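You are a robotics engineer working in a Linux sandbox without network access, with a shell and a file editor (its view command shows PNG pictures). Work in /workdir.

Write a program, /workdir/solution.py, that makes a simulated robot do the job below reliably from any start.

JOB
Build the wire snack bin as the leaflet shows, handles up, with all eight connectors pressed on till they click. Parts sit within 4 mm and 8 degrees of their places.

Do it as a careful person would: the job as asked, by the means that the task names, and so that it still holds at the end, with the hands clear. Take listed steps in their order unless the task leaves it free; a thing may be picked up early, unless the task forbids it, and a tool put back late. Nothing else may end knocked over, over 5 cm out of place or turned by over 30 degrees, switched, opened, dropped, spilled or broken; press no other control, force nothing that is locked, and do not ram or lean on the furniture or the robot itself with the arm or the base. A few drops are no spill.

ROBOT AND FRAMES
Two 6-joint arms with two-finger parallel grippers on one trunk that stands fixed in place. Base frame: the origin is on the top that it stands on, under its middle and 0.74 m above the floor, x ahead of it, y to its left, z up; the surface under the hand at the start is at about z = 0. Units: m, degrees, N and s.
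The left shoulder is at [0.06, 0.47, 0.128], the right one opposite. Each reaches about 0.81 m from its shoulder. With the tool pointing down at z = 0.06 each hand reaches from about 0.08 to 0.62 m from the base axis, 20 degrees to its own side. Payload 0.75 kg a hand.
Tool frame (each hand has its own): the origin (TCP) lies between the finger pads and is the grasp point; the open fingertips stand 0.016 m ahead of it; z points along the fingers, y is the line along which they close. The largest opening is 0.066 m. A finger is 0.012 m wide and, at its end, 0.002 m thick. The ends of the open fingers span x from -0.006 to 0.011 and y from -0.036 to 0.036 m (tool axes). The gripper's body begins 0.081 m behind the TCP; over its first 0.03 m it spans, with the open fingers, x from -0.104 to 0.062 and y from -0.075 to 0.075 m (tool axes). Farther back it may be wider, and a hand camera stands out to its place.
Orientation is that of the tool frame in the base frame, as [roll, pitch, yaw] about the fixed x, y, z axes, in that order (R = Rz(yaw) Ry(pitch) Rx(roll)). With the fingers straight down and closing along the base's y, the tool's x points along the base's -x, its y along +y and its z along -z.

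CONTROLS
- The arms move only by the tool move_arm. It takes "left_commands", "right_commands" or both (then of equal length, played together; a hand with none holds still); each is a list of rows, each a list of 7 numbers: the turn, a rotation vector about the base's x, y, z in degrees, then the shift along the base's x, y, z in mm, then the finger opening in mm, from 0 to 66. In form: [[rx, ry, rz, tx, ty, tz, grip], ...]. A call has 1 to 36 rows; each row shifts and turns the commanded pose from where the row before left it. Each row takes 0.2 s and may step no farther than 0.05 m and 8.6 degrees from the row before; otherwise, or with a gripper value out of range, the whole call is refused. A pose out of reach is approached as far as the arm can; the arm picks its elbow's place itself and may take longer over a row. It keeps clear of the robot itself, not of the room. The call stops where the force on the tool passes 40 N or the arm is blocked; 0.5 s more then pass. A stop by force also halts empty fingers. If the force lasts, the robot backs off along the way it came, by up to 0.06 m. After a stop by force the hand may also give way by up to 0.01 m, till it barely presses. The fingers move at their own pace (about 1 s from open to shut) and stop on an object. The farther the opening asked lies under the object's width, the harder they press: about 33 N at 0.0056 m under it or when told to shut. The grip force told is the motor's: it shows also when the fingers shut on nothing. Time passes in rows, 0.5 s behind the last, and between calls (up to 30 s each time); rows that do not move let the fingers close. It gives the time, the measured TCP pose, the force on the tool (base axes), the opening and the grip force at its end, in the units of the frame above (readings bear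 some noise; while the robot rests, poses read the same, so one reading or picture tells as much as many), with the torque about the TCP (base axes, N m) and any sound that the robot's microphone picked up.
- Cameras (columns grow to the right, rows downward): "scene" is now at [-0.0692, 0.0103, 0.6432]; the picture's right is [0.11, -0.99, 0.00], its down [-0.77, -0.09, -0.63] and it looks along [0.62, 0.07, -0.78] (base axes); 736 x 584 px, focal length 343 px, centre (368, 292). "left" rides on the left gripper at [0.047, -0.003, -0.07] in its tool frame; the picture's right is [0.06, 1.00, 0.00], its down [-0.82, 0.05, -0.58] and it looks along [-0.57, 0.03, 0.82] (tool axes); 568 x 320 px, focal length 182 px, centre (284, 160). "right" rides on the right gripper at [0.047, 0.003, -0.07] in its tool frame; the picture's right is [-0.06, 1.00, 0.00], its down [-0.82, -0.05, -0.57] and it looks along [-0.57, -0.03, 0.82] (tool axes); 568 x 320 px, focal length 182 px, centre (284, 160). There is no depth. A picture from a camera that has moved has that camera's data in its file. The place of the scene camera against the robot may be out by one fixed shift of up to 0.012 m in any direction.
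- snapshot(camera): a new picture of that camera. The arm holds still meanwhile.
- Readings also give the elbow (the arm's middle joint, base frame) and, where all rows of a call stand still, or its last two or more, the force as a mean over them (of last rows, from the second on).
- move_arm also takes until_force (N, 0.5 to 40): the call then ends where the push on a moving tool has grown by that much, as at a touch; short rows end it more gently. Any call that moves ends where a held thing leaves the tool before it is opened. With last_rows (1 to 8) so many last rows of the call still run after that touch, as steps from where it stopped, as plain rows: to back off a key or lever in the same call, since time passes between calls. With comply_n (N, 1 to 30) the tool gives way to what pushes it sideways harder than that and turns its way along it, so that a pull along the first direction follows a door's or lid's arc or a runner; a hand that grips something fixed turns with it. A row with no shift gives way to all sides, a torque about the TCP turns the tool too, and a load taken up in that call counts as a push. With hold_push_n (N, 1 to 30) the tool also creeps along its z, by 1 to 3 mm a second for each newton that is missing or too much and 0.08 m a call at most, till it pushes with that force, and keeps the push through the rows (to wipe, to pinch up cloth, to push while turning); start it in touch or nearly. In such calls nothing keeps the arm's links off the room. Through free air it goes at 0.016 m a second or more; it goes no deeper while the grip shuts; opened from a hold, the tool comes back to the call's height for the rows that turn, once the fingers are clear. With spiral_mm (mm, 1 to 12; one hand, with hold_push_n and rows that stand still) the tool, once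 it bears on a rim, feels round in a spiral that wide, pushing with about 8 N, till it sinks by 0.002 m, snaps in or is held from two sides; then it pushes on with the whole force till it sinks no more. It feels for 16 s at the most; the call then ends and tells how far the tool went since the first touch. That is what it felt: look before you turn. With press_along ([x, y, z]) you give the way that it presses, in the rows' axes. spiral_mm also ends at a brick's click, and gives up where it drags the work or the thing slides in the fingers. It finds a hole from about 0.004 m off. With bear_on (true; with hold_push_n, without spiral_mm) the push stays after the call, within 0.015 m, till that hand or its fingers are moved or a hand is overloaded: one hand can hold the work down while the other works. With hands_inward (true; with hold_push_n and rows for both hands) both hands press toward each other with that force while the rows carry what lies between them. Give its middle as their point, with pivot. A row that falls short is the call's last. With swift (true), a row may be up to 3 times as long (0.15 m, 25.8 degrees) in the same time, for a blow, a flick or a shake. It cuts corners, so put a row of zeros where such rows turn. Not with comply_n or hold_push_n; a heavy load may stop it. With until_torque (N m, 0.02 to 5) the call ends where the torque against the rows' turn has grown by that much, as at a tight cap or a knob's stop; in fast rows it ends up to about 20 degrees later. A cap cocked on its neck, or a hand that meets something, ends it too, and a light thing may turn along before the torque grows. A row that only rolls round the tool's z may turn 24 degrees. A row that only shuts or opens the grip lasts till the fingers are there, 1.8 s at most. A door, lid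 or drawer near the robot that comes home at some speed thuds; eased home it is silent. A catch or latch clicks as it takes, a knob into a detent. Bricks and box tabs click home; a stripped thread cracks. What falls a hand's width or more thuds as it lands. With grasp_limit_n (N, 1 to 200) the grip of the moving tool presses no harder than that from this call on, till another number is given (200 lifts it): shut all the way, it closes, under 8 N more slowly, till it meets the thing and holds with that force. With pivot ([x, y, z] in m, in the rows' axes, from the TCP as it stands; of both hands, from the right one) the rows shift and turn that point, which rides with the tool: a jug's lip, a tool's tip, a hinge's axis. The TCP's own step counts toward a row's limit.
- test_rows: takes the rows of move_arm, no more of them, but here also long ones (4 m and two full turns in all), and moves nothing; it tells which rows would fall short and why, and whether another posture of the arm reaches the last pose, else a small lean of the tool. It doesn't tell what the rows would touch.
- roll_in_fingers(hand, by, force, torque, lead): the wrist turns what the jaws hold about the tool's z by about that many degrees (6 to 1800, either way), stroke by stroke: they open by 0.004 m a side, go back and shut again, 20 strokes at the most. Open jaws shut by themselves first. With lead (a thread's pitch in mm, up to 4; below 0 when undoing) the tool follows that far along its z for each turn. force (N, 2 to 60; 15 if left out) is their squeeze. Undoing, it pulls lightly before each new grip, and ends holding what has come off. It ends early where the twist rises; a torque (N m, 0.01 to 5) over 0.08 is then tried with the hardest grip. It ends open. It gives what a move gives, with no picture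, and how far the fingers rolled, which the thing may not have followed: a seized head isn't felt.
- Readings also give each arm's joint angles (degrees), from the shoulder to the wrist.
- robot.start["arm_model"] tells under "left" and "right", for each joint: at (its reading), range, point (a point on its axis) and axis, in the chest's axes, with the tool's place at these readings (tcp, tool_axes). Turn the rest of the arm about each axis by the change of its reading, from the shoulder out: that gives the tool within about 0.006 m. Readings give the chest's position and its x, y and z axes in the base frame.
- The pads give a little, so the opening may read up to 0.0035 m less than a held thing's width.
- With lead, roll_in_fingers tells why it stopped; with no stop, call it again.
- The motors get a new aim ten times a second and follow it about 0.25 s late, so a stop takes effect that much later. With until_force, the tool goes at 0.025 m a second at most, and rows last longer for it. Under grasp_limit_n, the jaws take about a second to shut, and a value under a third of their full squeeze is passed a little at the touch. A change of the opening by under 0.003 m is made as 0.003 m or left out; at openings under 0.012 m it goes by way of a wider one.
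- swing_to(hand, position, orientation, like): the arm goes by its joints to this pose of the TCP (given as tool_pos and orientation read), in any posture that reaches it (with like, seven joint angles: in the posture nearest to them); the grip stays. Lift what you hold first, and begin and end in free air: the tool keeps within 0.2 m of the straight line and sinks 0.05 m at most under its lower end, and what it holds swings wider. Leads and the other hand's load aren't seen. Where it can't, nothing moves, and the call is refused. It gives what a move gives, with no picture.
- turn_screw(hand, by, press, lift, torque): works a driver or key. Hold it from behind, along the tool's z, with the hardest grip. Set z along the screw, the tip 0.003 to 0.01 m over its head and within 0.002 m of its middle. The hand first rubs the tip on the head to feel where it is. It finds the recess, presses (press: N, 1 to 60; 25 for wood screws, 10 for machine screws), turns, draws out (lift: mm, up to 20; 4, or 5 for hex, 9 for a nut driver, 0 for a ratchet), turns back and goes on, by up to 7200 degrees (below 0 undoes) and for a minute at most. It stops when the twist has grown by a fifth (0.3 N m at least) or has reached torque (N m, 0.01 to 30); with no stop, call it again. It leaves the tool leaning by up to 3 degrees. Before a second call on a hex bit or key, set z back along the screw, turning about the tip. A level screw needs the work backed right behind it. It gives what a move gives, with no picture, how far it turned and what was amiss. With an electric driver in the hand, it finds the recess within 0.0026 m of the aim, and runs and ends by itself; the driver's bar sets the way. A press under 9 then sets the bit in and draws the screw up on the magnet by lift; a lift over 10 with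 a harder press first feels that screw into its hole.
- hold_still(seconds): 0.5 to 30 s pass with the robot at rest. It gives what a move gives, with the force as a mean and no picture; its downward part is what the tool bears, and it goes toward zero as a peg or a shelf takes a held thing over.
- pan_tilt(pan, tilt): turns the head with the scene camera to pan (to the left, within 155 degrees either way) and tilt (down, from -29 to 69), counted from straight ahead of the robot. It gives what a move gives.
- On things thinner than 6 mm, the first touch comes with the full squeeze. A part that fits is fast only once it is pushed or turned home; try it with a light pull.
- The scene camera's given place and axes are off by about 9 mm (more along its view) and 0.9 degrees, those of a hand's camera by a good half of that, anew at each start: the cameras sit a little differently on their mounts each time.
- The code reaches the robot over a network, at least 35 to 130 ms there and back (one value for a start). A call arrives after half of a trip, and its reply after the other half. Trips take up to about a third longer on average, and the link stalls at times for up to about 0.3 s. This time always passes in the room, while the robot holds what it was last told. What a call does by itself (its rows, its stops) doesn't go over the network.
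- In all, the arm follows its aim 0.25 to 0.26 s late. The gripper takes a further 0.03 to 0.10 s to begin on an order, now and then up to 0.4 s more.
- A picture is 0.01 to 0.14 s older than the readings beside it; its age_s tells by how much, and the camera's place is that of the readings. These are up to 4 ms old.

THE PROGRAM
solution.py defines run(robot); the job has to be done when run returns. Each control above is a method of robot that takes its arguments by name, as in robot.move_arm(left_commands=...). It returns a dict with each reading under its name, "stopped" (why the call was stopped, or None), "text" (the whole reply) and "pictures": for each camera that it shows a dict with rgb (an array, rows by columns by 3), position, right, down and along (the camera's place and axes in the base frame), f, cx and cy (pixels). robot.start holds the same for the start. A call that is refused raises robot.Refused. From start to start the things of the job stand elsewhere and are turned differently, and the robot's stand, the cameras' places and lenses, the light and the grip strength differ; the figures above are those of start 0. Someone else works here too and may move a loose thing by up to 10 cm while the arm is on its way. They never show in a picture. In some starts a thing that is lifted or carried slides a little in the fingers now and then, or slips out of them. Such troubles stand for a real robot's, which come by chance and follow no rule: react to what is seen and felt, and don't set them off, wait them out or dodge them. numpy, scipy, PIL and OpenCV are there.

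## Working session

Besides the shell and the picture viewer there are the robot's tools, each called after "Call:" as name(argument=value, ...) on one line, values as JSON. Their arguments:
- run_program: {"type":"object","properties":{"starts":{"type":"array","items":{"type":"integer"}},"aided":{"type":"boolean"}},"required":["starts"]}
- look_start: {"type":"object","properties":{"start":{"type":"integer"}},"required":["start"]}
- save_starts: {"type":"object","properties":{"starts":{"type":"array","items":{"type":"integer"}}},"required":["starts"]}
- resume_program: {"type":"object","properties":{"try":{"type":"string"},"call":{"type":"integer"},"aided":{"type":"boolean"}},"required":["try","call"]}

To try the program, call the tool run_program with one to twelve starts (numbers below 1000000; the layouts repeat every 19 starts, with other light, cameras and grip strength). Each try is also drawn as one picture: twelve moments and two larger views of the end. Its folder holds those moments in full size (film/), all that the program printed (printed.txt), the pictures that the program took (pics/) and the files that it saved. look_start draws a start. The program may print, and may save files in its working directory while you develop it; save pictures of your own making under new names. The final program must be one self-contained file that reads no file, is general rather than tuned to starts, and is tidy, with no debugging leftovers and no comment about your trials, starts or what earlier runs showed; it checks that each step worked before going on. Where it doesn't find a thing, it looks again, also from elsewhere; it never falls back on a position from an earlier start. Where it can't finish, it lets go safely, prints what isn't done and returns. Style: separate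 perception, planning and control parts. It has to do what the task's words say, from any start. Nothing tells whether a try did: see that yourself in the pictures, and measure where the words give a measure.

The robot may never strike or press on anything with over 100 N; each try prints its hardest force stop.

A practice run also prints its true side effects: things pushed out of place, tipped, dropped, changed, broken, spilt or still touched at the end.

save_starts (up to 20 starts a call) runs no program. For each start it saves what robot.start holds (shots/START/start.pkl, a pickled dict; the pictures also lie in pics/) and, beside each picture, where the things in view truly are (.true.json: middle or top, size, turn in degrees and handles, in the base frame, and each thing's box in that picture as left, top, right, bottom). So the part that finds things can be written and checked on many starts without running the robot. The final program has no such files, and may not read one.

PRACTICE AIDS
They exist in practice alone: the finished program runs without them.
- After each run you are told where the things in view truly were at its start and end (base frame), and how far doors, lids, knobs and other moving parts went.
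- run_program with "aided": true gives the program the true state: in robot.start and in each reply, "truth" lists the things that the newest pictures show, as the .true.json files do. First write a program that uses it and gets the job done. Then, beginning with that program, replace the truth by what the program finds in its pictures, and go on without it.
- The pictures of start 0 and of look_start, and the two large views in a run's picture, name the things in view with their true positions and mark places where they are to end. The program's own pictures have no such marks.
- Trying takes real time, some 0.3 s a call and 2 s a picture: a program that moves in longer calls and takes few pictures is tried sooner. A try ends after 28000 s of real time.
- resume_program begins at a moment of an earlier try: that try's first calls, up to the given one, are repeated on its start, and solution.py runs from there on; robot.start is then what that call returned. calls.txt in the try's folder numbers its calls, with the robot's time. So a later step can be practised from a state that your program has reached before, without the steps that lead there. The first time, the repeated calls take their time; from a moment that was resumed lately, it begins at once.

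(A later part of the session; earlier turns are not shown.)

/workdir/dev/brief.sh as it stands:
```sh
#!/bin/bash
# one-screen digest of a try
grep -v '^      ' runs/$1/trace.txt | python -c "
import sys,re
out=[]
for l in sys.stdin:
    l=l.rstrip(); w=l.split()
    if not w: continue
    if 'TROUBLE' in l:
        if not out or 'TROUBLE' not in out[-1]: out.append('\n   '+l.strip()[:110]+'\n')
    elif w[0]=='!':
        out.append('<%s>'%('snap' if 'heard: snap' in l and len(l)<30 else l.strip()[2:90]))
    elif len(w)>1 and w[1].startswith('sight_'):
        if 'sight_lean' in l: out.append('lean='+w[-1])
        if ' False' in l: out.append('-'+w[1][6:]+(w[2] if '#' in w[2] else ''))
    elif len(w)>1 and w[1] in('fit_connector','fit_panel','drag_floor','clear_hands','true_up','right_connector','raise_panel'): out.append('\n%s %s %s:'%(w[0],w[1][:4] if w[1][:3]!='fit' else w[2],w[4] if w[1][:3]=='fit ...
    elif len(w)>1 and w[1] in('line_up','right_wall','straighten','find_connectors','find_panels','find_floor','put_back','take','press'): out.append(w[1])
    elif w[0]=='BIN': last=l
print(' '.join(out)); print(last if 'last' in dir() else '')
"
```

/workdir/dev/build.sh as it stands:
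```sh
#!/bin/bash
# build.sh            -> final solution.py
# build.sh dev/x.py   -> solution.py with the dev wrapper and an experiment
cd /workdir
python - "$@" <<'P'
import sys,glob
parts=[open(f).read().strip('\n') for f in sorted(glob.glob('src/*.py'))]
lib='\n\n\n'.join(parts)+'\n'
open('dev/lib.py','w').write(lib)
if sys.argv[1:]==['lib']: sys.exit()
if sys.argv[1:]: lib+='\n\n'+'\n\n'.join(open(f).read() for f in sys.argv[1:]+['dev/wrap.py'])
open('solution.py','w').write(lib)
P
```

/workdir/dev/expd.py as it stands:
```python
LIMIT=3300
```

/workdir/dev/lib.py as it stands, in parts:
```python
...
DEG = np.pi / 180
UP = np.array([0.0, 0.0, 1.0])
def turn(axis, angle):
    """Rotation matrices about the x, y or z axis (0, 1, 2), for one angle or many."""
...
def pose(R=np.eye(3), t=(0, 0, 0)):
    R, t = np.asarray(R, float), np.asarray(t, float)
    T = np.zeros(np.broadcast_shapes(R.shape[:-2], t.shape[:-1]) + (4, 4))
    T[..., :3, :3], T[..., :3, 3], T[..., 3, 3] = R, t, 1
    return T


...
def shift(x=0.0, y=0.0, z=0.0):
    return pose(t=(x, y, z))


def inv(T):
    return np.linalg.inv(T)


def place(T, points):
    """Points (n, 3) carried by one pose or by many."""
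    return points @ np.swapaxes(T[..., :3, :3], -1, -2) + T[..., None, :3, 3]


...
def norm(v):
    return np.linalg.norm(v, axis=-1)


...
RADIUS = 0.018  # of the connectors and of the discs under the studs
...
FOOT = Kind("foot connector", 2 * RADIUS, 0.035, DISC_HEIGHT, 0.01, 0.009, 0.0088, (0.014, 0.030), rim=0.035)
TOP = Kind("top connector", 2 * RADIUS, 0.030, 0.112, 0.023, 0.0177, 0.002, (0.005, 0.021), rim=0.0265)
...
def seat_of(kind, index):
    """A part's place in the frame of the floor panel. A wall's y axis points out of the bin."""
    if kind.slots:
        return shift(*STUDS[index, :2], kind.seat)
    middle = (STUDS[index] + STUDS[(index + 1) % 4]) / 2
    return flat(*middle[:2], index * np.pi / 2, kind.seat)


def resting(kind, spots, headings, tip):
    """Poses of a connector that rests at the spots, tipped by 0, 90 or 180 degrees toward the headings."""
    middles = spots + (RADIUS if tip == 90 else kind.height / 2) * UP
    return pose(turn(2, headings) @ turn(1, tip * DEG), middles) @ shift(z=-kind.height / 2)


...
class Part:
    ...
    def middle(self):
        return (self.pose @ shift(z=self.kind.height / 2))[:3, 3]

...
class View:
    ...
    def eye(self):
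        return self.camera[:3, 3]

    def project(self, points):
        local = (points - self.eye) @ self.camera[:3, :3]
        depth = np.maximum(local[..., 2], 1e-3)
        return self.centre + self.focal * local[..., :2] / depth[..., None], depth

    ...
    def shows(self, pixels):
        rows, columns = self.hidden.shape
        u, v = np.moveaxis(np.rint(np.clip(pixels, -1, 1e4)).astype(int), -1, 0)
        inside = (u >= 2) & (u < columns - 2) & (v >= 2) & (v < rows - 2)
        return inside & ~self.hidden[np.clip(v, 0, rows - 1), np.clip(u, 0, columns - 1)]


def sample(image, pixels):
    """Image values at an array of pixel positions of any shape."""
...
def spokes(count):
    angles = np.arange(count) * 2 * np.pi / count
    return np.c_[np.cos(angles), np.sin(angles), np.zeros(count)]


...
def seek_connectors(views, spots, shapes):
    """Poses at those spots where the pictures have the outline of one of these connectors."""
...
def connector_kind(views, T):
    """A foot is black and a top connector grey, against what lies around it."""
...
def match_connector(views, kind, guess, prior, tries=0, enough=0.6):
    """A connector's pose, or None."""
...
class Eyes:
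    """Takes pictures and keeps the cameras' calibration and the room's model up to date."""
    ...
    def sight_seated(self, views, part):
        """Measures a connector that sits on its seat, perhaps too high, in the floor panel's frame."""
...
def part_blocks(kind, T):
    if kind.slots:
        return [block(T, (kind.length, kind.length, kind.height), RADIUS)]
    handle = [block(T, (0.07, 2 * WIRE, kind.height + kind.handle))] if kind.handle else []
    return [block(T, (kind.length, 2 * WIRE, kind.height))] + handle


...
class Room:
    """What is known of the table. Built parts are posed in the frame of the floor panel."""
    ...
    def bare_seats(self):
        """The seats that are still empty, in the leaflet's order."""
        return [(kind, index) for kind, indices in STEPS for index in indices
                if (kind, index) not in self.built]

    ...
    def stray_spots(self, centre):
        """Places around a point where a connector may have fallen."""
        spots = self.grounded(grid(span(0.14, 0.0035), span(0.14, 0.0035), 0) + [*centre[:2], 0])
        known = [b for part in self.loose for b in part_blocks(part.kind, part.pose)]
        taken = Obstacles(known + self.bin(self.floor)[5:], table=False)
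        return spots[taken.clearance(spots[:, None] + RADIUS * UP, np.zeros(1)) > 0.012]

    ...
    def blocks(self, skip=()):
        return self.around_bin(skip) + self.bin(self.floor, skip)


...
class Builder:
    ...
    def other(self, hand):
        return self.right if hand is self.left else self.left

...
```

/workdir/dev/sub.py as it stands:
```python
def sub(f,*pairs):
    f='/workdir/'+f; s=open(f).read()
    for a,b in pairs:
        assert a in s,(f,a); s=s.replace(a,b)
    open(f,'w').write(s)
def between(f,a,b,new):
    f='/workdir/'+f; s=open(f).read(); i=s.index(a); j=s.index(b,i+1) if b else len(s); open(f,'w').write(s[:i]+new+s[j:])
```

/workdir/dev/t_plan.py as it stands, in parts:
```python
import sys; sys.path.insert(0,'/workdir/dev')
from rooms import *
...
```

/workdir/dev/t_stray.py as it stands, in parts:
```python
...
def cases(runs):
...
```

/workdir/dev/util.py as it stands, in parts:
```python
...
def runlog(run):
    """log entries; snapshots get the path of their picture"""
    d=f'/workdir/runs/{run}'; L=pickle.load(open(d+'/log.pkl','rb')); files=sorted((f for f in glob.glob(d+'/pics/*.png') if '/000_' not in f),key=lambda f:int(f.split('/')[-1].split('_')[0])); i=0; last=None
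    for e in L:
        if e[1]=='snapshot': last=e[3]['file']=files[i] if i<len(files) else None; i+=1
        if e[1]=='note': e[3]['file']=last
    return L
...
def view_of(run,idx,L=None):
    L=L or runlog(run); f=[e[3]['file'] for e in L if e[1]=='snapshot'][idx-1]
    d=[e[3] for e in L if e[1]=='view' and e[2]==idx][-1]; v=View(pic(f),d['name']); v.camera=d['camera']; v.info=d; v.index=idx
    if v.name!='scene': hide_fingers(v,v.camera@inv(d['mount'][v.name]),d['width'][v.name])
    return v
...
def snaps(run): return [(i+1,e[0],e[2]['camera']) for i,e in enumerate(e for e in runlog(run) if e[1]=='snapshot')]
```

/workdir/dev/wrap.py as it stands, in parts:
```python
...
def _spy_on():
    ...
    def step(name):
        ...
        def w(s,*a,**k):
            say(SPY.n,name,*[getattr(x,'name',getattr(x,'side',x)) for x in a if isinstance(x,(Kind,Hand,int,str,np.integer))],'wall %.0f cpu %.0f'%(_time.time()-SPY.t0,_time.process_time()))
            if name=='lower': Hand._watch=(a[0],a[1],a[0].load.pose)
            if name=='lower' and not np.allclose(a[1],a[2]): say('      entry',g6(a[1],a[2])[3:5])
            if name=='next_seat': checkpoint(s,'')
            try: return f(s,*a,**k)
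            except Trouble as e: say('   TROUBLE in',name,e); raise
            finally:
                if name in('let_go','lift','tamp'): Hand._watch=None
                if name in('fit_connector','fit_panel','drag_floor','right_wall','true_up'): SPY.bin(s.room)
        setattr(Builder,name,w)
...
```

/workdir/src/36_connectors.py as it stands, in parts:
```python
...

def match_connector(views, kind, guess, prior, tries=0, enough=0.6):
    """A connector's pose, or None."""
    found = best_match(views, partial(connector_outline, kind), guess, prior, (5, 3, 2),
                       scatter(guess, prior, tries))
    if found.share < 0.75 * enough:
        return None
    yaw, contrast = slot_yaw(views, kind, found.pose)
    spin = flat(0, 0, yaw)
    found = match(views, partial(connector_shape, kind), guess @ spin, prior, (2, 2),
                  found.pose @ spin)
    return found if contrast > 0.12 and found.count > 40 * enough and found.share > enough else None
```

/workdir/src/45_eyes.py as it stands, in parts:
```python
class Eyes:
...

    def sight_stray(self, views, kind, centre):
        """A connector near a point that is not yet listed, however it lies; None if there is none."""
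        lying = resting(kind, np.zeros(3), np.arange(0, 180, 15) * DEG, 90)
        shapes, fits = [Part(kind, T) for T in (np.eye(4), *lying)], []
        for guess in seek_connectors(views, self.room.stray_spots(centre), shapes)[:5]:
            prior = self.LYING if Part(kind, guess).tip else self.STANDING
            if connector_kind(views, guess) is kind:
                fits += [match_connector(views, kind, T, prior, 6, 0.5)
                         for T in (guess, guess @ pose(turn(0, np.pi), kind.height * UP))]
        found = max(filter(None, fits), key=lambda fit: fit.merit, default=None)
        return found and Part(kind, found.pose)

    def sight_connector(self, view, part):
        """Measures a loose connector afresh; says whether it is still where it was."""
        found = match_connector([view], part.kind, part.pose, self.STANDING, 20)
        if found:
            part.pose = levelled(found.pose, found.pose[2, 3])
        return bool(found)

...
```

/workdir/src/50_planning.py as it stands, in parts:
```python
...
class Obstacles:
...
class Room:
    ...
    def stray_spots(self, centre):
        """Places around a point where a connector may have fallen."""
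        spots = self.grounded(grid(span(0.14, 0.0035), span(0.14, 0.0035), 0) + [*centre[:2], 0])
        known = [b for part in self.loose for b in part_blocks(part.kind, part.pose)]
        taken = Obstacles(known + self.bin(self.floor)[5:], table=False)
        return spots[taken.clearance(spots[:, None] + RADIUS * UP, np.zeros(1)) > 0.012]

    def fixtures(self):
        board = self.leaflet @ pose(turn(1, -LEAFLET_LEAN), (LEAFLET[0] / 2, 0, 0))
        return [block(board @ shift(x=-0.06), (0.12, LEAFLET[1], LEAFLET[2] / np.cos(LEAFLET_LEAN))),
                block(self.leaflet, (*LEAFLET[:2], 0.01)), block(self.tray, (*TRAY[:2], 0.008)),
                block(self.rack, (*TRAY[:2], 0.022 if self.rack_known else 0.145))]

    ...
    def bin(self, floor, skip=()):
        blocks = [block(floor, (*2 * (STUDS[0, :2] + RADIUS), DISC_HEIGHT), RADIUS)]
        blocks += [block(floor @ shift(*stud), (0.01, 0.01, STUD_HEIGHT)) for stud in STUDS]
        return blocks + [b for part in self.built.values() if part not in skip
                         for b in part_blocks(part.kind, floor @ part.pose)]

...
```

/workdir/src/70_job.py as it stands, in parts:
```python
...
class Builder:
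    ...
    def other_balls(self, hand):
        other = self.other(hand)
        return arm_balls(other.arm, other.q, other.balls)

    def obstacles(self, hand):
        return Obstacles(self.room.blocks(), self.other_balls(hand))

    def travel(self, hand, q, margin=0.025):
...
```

View /tmp/o.png

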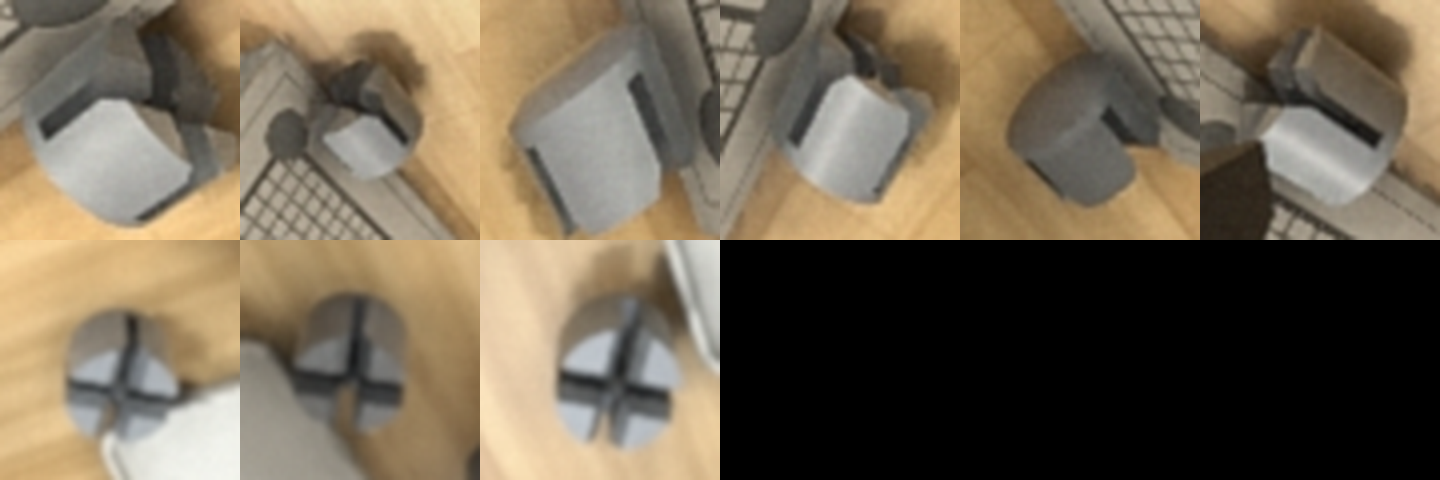

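```bash
cd /workdir; cat > /tmp/a7.py <<'E'
from t_stray import *
def cross(views,T,z,way):
    out=[]
    for v in views:
        px=v.project(place(T,spokes(8)*.012+z*UP))[0]; s=place(inv(T),v.eye[None])[0]-z*UP
        if way*s[2]>.3*norm(s) and v.shows(px).all():
            g=sample(v.grey,px); out.append((g[1::2]-g[::2]).sum()/g.sum())
    return np.round(np.mean(out),2) if out else None
runs=[d.split('/')[-1] for d in sorted(glob.glob('runs/019_*'))]
for run,views,n,ts in cases(runs):
    kind=n['kind']; room=n['room']; o=[]
    lying = resting(kind, np.zeros(3), np.arange(0, 180, 15) * DEG, 90)
    shapes = [Part(kind, T) for T in (np.eye(4), *lying)]
    for k,guess in enumerate(seek_connectors(views, room.stray_spots(n['centre']), shapes)[:8]):
        prior = Eyes.LYING if Part(kind, guess).tip else Eyes.STANDING
        true=[t for t in ts if norm(t['centre']-Part(kind,guess).middle)<.016]
        ck=connector_kind(views, guess) is kind
        for T in (guess, guess @ pose(turn(0, np.pi), kind.height * UP)):
            f=match_connector(views, kind, T, prior, 6, 0.5)
            if f: o.append('%s#%d %s tip%d s%.2f m%.1f lo%s hi%s'%(true[0]['tilt'] if true else 'FALSE',k,ck,Part(kind,f.pose).tip,f.share,f.merit,cross(views,f.pose,.002,-1),cross(views,f.pose,kind.height-.002,1)))
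            elif true: o.append('%s#%d none'%(true[0]['tilt'],k))
    print(run[-1:],n['idx'][0],kind.name[:4],' | '.join(o))
E
dev/py /tmp/a7.py
```

```text
1 19 foot 0#0 True tip0 s0.66 m8.2 loNone hi0.24 | 0#0 True tip180 s0.60 m7.2 lo0.22 hiNone
1 24 foot 0#0 True tip0 s0.73 m8.9 loNone hi0.32 | 0#0 True tip180 s0.67 m8.0 lo0.32 hiNone | FALSE#1 True tip90 s0.51 m3.4 lo0.22 hiNone
1 28 top  180#0 True tip0 s0.67 m8.9 loNone hi0.16 | 180#0 True tip180 s0.81 m10.2 lo0.27 hiNone | 90#1 True tip90 s0.73 m9.7 lo-0.01 hi0.06 | 90#1 True tip90 s0.75 m10.6 lo0.12 hi0.0 | FALSE#3 True tip90 s0.51 m3.7 loNone hi0.01 | FALSE#3 True tip90 s0.68 m4.6 lo-0.06 hiNone | FALSE#5 True tip90 s0.65 m4.1 lo0.02 hiNone
1 31 top  0#0 True tip0 s0.75 m11.5 loNone hi-0.0 | 0#0 True tip180 s0.67 m8.7 lo-0.0 hiNone | FALSE#1 True tip90 s0.64 m6.6 loNone hiNone | FALSE#5 True tip90 s0.54 m4.2 loNone hiNone | FALSE#6 True tip90 s0.54 m6.4 loNone hi-0.06
2 19 foot 90#0 True tip90 s0.56 m5.7 lo-0.04 hi-0.02 | 90#0 True tip90 s0.54 m5.2 lo-0.02 hi-0.03
2 23 top  
2 26 top  
2 29 top  
2 32 top  90#0 False tip90 s0.69 m9.6 loNone hi0.13 | 90#0 False tip90 s0.73 m10.0 lo0.14 hiNone | FALSE#6 False tip90 s0.53 m3.4 lo-0.02 hiNone
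2 35 top  
2 38 top  FALSE#3 True tip90 s0.58 m3.9 lo-0.06 hiNone | FALSE#3 True tip90 s0.64 m5.3 loNone hi-0.02 | FALSE#6 True tip90 s0.53 m4.9 lo-0.0 hiNone
2 42 foot 90#0 True tip90 s0.76 m8.9 loNone hi0.14 | 90#0 True tip90 s0.66 m7.3 lo0.17 hiNone
2 45 foot 0#0 True tip0 s0.92 m12.4 loNone hi0.13 | 0#0 True tip180 s0.81 m10.8 lo0.13 hiNone | 90#1 none | 90#1 none
2 49 top  180#0 none | 180#0 none | 90#2 none | 90#2 none
2 52 top  FALSE#0 True tip90 s0.51 m5.1 lo0.04 hiNone | FALSE#3 True tip90 s0.51 m5.0 lo-0.04 hiNone
7 19 foot 90#0 True tip90 s0.65 m8.1 loNone hiNone | 90#0 True tip90 s0.52 m6.0 loNone hi0.04
7 22 foot 0#0 True tip0 s0.82 m11.2 loNone hi0.28 | 0#0 True tip180 s0.58 m6.8 lo0.26 hiNone
7 26 top  90#1 True tip90 s0.66 m9.1 loNone hi0.02 | 90#1 True tip90 s0.70 m8.5 lo0.28 hiNone
7 29 top  90#0 True tip90 s0.75 m10.4 lo0.06 hiNone | 90#0 True tip90 s0.64 m8.4 loNone hi-0.01
7 32 top  0#0 True tip0 s0.79 m11.6 loNone hi-0.0 | 0#0 True tip180 s0.74 m8.7 lo-0.0 hiNone | FALSE#6 True tip90 s0.60 m4.5 loNone hiNone
7 36 foot 90#0 True tip90 s0.69 m8.9 loNone hi0.08 | 90#0 True tip90 s0.56 m6.5 lo0.08 hiNone
7 39 foot 0#0 True tip0 s0.81 m11.0 loNone hi0.21 | 0#0 True tip180 s0.60 m7.2 lo0.17 hiNone
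7 43 top  180#0 True tip0 s0.52 m6.2 loNone hi0.28 | 180#0 True tip180 s0.50 m5.2 lo0.34 hiNone
```

```bash
cd /workdir; cat > /tmp/e10.py <<'E'
import sys; sys.path.insert(0,'/workdir/dev')
from sub import *
between('src/45_eyes.py','    def sight_stray(','    def sight_connector(self','''    def sight_stray(self, views, kind, centre):
        """A connector near a point that is not yet listed, however it lies; None if there is none."""
        lying = resting(kind, np.zeros(3), np.arange(0, 180, 15) * DEG, 90)
        shapes, best, stray = [Part(kind, T) for T in (np.eye(4), *lying)], 5.5, None
        for guess in seek_connectors(views, self.room.stray_spots(centre), shapes)[:3]:
            part = Part(kind, guess)
            if connector_kind(views, shift(*part.middle - RADIUS * UP)) is not kind:
                continue
            for T in guess, guess @ pose(turn(0, np.pi), kind.height * UP):
                found = match_connector(views, kind, T, self.LYING if part.tip else self.STANDING, 6, 0.4)
                merit = found.merit * (1 + 1.5 * right_way_round(views, kind, found.pose)) if found else 0
                if merit > best:
                    best, stray = merit, Part(kind, found.pose)
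        return stray

''')
sub('src/36_connectors.py',('''def match_connector(''','''def right_way_round(views, kind, T):
    """How much more plainly the cross of slots shows on the end that should have it than on the other."""
    contrasts = [0.0]
    for view, (z, way) in product(views, ((0.002, -1), (kind.height - 0.002, 1))):
        pixels = view.project(place(T, 0.012 * spokes(8) + z * UP))[0]
        sight = place(inv(T), view.eye[None])[0] - z * UP
        if way * sight[2] > 0.3 * norm(sight) and view.shows(pixels).all():
            grey = sample(view.grey, pixels)
            contrasts.append((way if kind is FOOT else -way) * (grey[1::2] - grey[::2]).sum() / grey.sum())
    return np.mean(contrasts)


def match_connector('''))
sub('src/50_planning.py',("taken = Obstacles(known + self.bin(self.floor)[5:], table=False)","taken = Obstacles(known + self.fixtures()[1:2] + self.bin(self.floor)[5:], table=False)"))
E
python /tmp/e10.py; bash dev/build.sh lib; dev/py dev/t_stray.py; grep -n -B12 -m1 'TROUBLE' runs/019_start1/trace.txt | cut -c1-150
```

```text
_start1 19 foot ok (array([551., 155.,  23.]), 0) ([0.547, 0.162, 0.024], 0) 1.5
_start1 24 foot ok (array([466., 468.,  22.]), 0) ([0.459, 0.473, 0.022], 0) 1.4
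_start1 28 top  ok (array([555., 366.,  18.]), 180) ([0.548, 0.373, 0.019], 180) 2.4
_start1 31 top  ok (array([374., 251.,  15.]), 0) ([0.369, 0.255, 0.015], 0) 2.5
_start2 19 foot ok (array([512., 429.,  22.]), 90) ([0.511, 0.427, 0.022], 90) 1.4
_start2 23 top  ok None None 2.8
_start2 26 top  ok None None 2.4
_start2 29 top  ok None None 1.8
_start2 32 top  ok (array([304., 221.,  18.]), 90) ([0.302, 0.221, 0.018], 90) 2.6
_start2 35 top  ok None None 2.0
_start2 38 top  ok None None 2.5
_start2 42 foot ok (array([342., 268.,  18.]), 90) ([0.341, 0.267, 0.018], 90) 1.4
_start2 45 foot ok (array([400., 527.,  18.]), 0) ([0.401, 0.526, 0.018], 0) 1.9
_start2 49 top  ok (array([304., 222.,  18.]), 90) ([0.302, 0.221, 0.018], 90) 2.3
_start2 52 top  ok None None 2.6
_start7 19 foot BAD None ([0.477, 0.229, 0.024], 90) 1.2
_start7 22 foot ok (array([350., 251.,  18.]), 0) ([0.348, 0.255, 0.018], 0) 1.6
_start7 26 top  ok (array([487., 129.,  24.]), 90) ([0.485, 0.134, 0.024], 90) 2.6
_start7 29 top  ok (array([452., 403.,  22.]), 90) ([0.449, 0.407, 0.022], 90) 2.2
_start7 32 top  ok (array([425., 376.,  20.]), 0) ([0.423, 0.38, 0.019], 0) 1.9
_start7 36 foot ok (array([447., 194.,  24.]), 90) ([0.445, 0.198, 0.024], 90) 1.6
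_start7 39 foot ok (array([350., 251.,  18.]), 0) ([0.348, 0.255, 0.018], 0) 1.2
_start7 43 top  ok (array([353., 345.,  16.]), 180) ([0.351, 0.349, 0.015], 180) 2.3
41-48 let_go left wall 82 cpu 7
42-51 retrieve foot connector wall 85 cpu 7
43-51 find_stray foot connector wall 85 cpu 7
44-   STRAY (array([551., 155.,  23.]), 0, array([-0.  , -0.01,  1.  ])) truth [([0.547, 0.162, 0.024], 0, -53.0)]
45-   57 sight_stray 
46-DONE 0
47-   59 sight_connector left#22 True [-0.21 -0.18 -0.19 -0.49 -0.29 -0.93]
48-59 take left wall 101 cpu 9
49-64 lift left wall 106 cpu 9
50-67 let_go left wall 122 cpu 9
51-70 retrieve top connector wall 127 cpu 9
52-70 find_stray top connector wall 127 cpu 9
53:   TROUBLE in find_stray no free way for the left arm
```

```bash
cd /workdir; cat > /tmp/e11.py <<'E'
import sys; sys.path.insert(0,'/workdir/dev')
from sub import *
sub('src/45_eyes.py',('''            part = Part(kind, guess)
            if connector_kind(views, shift(*part.middle - RADIUS * UP)) is not kind:
                continue
''','''            tip = Part(kind, guess).tip
            if not tip and connector_kind(views, guess) is not kind:
                continue
'''),("self.LYING if part.tip else","self.LYING if tip else"))
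E
python /tmp/e11.py; bash dev/build.sh lib; dev/py dev/t_stray.py | grep -c ok;  dev/py dev/t_stray.py | grep BAD
```

```text
23
```

```bash
cd /workdir; cat > /tmp/e12.py <<'E'
import sys; sys.path.insert(0,'/workdir/dev')
from sub import *
sub('src/70_job.py',('''        return Obstacles(self.room.blocks(), self.other_balls(hand))
''','''        room, blocks = self.room, self.room.blocks()
        if self.begun in room.bare_seats() and not self.left.load:
            blocks += part_blocks(self.begun[0], room.floor @ seat_of(*self.begun))
        return Obstacles(blocks, self.other_balls(hand))
'''))
E
python /tmp/e12.py; bash dev/build.sh lib; cat > dev/t_seated.py <<'E'
from util import *
import re,lib
class H(Eyes):
    def __init__(s,room): s.room=room
m0=lib.best_match; last=[None]
def bm(*a,**k): last[0]=m0(*a,**k); return last[0]
lib.best_match=bm
R={}
for d in sorted(glob.glob('runs/017_*'))[:7]:
    run=d.split('/')[-1]; L=runlog(run); S=snaps(run); sn=[e for e in L if e[1]=='snapshot']
    for k in range(1,len(S)-1):
        if [s[2] for s in S[k-1:k+2]]!=['right','scene','left']: continue
        views=[view_of(run,i,L) for i in (k,k+1,k+2)]; room=Room(); room.floor=views[-1].info['floor']
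        ts=[t for i in (k-1,k,k+1) for t in sn[i][3]['truth'] if 'connector' in t['name'] and 'tray' not in t['name']]
        walls={tuple(t['centre']) for i in (k-1,k,k+1) for t in sn[i][3]['truth'] if 'wire panel' in t['name'] and norm(t['centre'][:2]-room.floor[:2,3])<.13 and t['centre'][2]<.1}
        if len(walls)<4: continue
        for c in range(4):
            seat=room.floor@seat_of(TOP,c); t=[t for t in ts if 'top' in t['name'] and norm(t['centre'][:2]-seat[:2,3])<.02 and .11<t['centre'][2]<.15]
            vis=sum(v.shows(v.project(seat[None,:3,3])[0])[0] for v in views)
            p=Part(TOP,seat_of(TOP,c)); ok=H(room).sight_seated(views,p)
            R.setdefault(bool(t),[]).append((ok,last[0].share,last[0].count,vis,(p.middle[2]-t[0]['centre'][2])*1000 if t and ok else 0))
for k,v in R.items():
    v=np.array(v,float); print(k,len(v),'accepted',v[:,0].sum(),'share',np.percentile(v[:,1],[0,5,25,50,75,95,100]),'count',np.percentile(v[:,2],[0,5,50,95,100]),'dz',np.percentile(v[:,4],[0,5,95,100]))
    print(v[v[:,0]!=k][:12])
E
timeout 560 dev/py dev/t_seated.py
```

```text
False 175 accepted 0.0 share [0.25 0.29 0.33 0.38 0.43 0.51 0.57] count [ 29.   36.   61.   92.6 105. ] dz [0. 0. 0. 0.]
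[]
True 137 accepted 94.0 share [0.42 0.46 0.57 0.7  0.79 0.87 0.92] count [ 50.   66.4 108.  169.8 214. ] dz [-5.52 -0.85  2.71  6.67]
[[  0.     0.49  81.     2.     0.  ]
 [  0.     0.5  103.     2.     0.  ]
 [  0.     0.56  93.     2.     0.  ]
 [  0.     0.45 110.     3.     0.  ]
 [  0.     0.53  70.     2.     0.  ]
 [  0.     0.46 112.     3.     0.  ]
 [  0.     0.55 134.     3.     0.  ]
 [  0.     0.51 125.     3.     0.  ]
 [  0.     0.48 118.     3.     0.  ]
 [  0.     0.58 143.     3.     0.  ]
 [  0.     0.6  147.     3.     0.  ]
 [  0.     0.56 138.     3.     0.  ]]
```

```bash
cd /workdir; echo "LIMIT=2300" > dev/expd.py; sed -i "s/if name in('fit_connector','fit_panel','drag_floor','right_wall','true_up')/if name in('fit','drag_floor','right_wall','true_up')/" dev/wrap.py; sed -i "s/w\[1\] in('fit_connector','fit_panel','drag_floor','clear_hands','true_up','right_connector','raise_panel')/w[1] in('fit','drag_floor','clear_hands','true_up','retrieve')/; s/w\[1\] in('line_up','right_wall'/w[1] in('line_up','grip_again','right_wall'/" dev/brief.sh; bash dev/build.sh dev/expd.py; cp -r src src_bak_020
```

```text
(no output)
```

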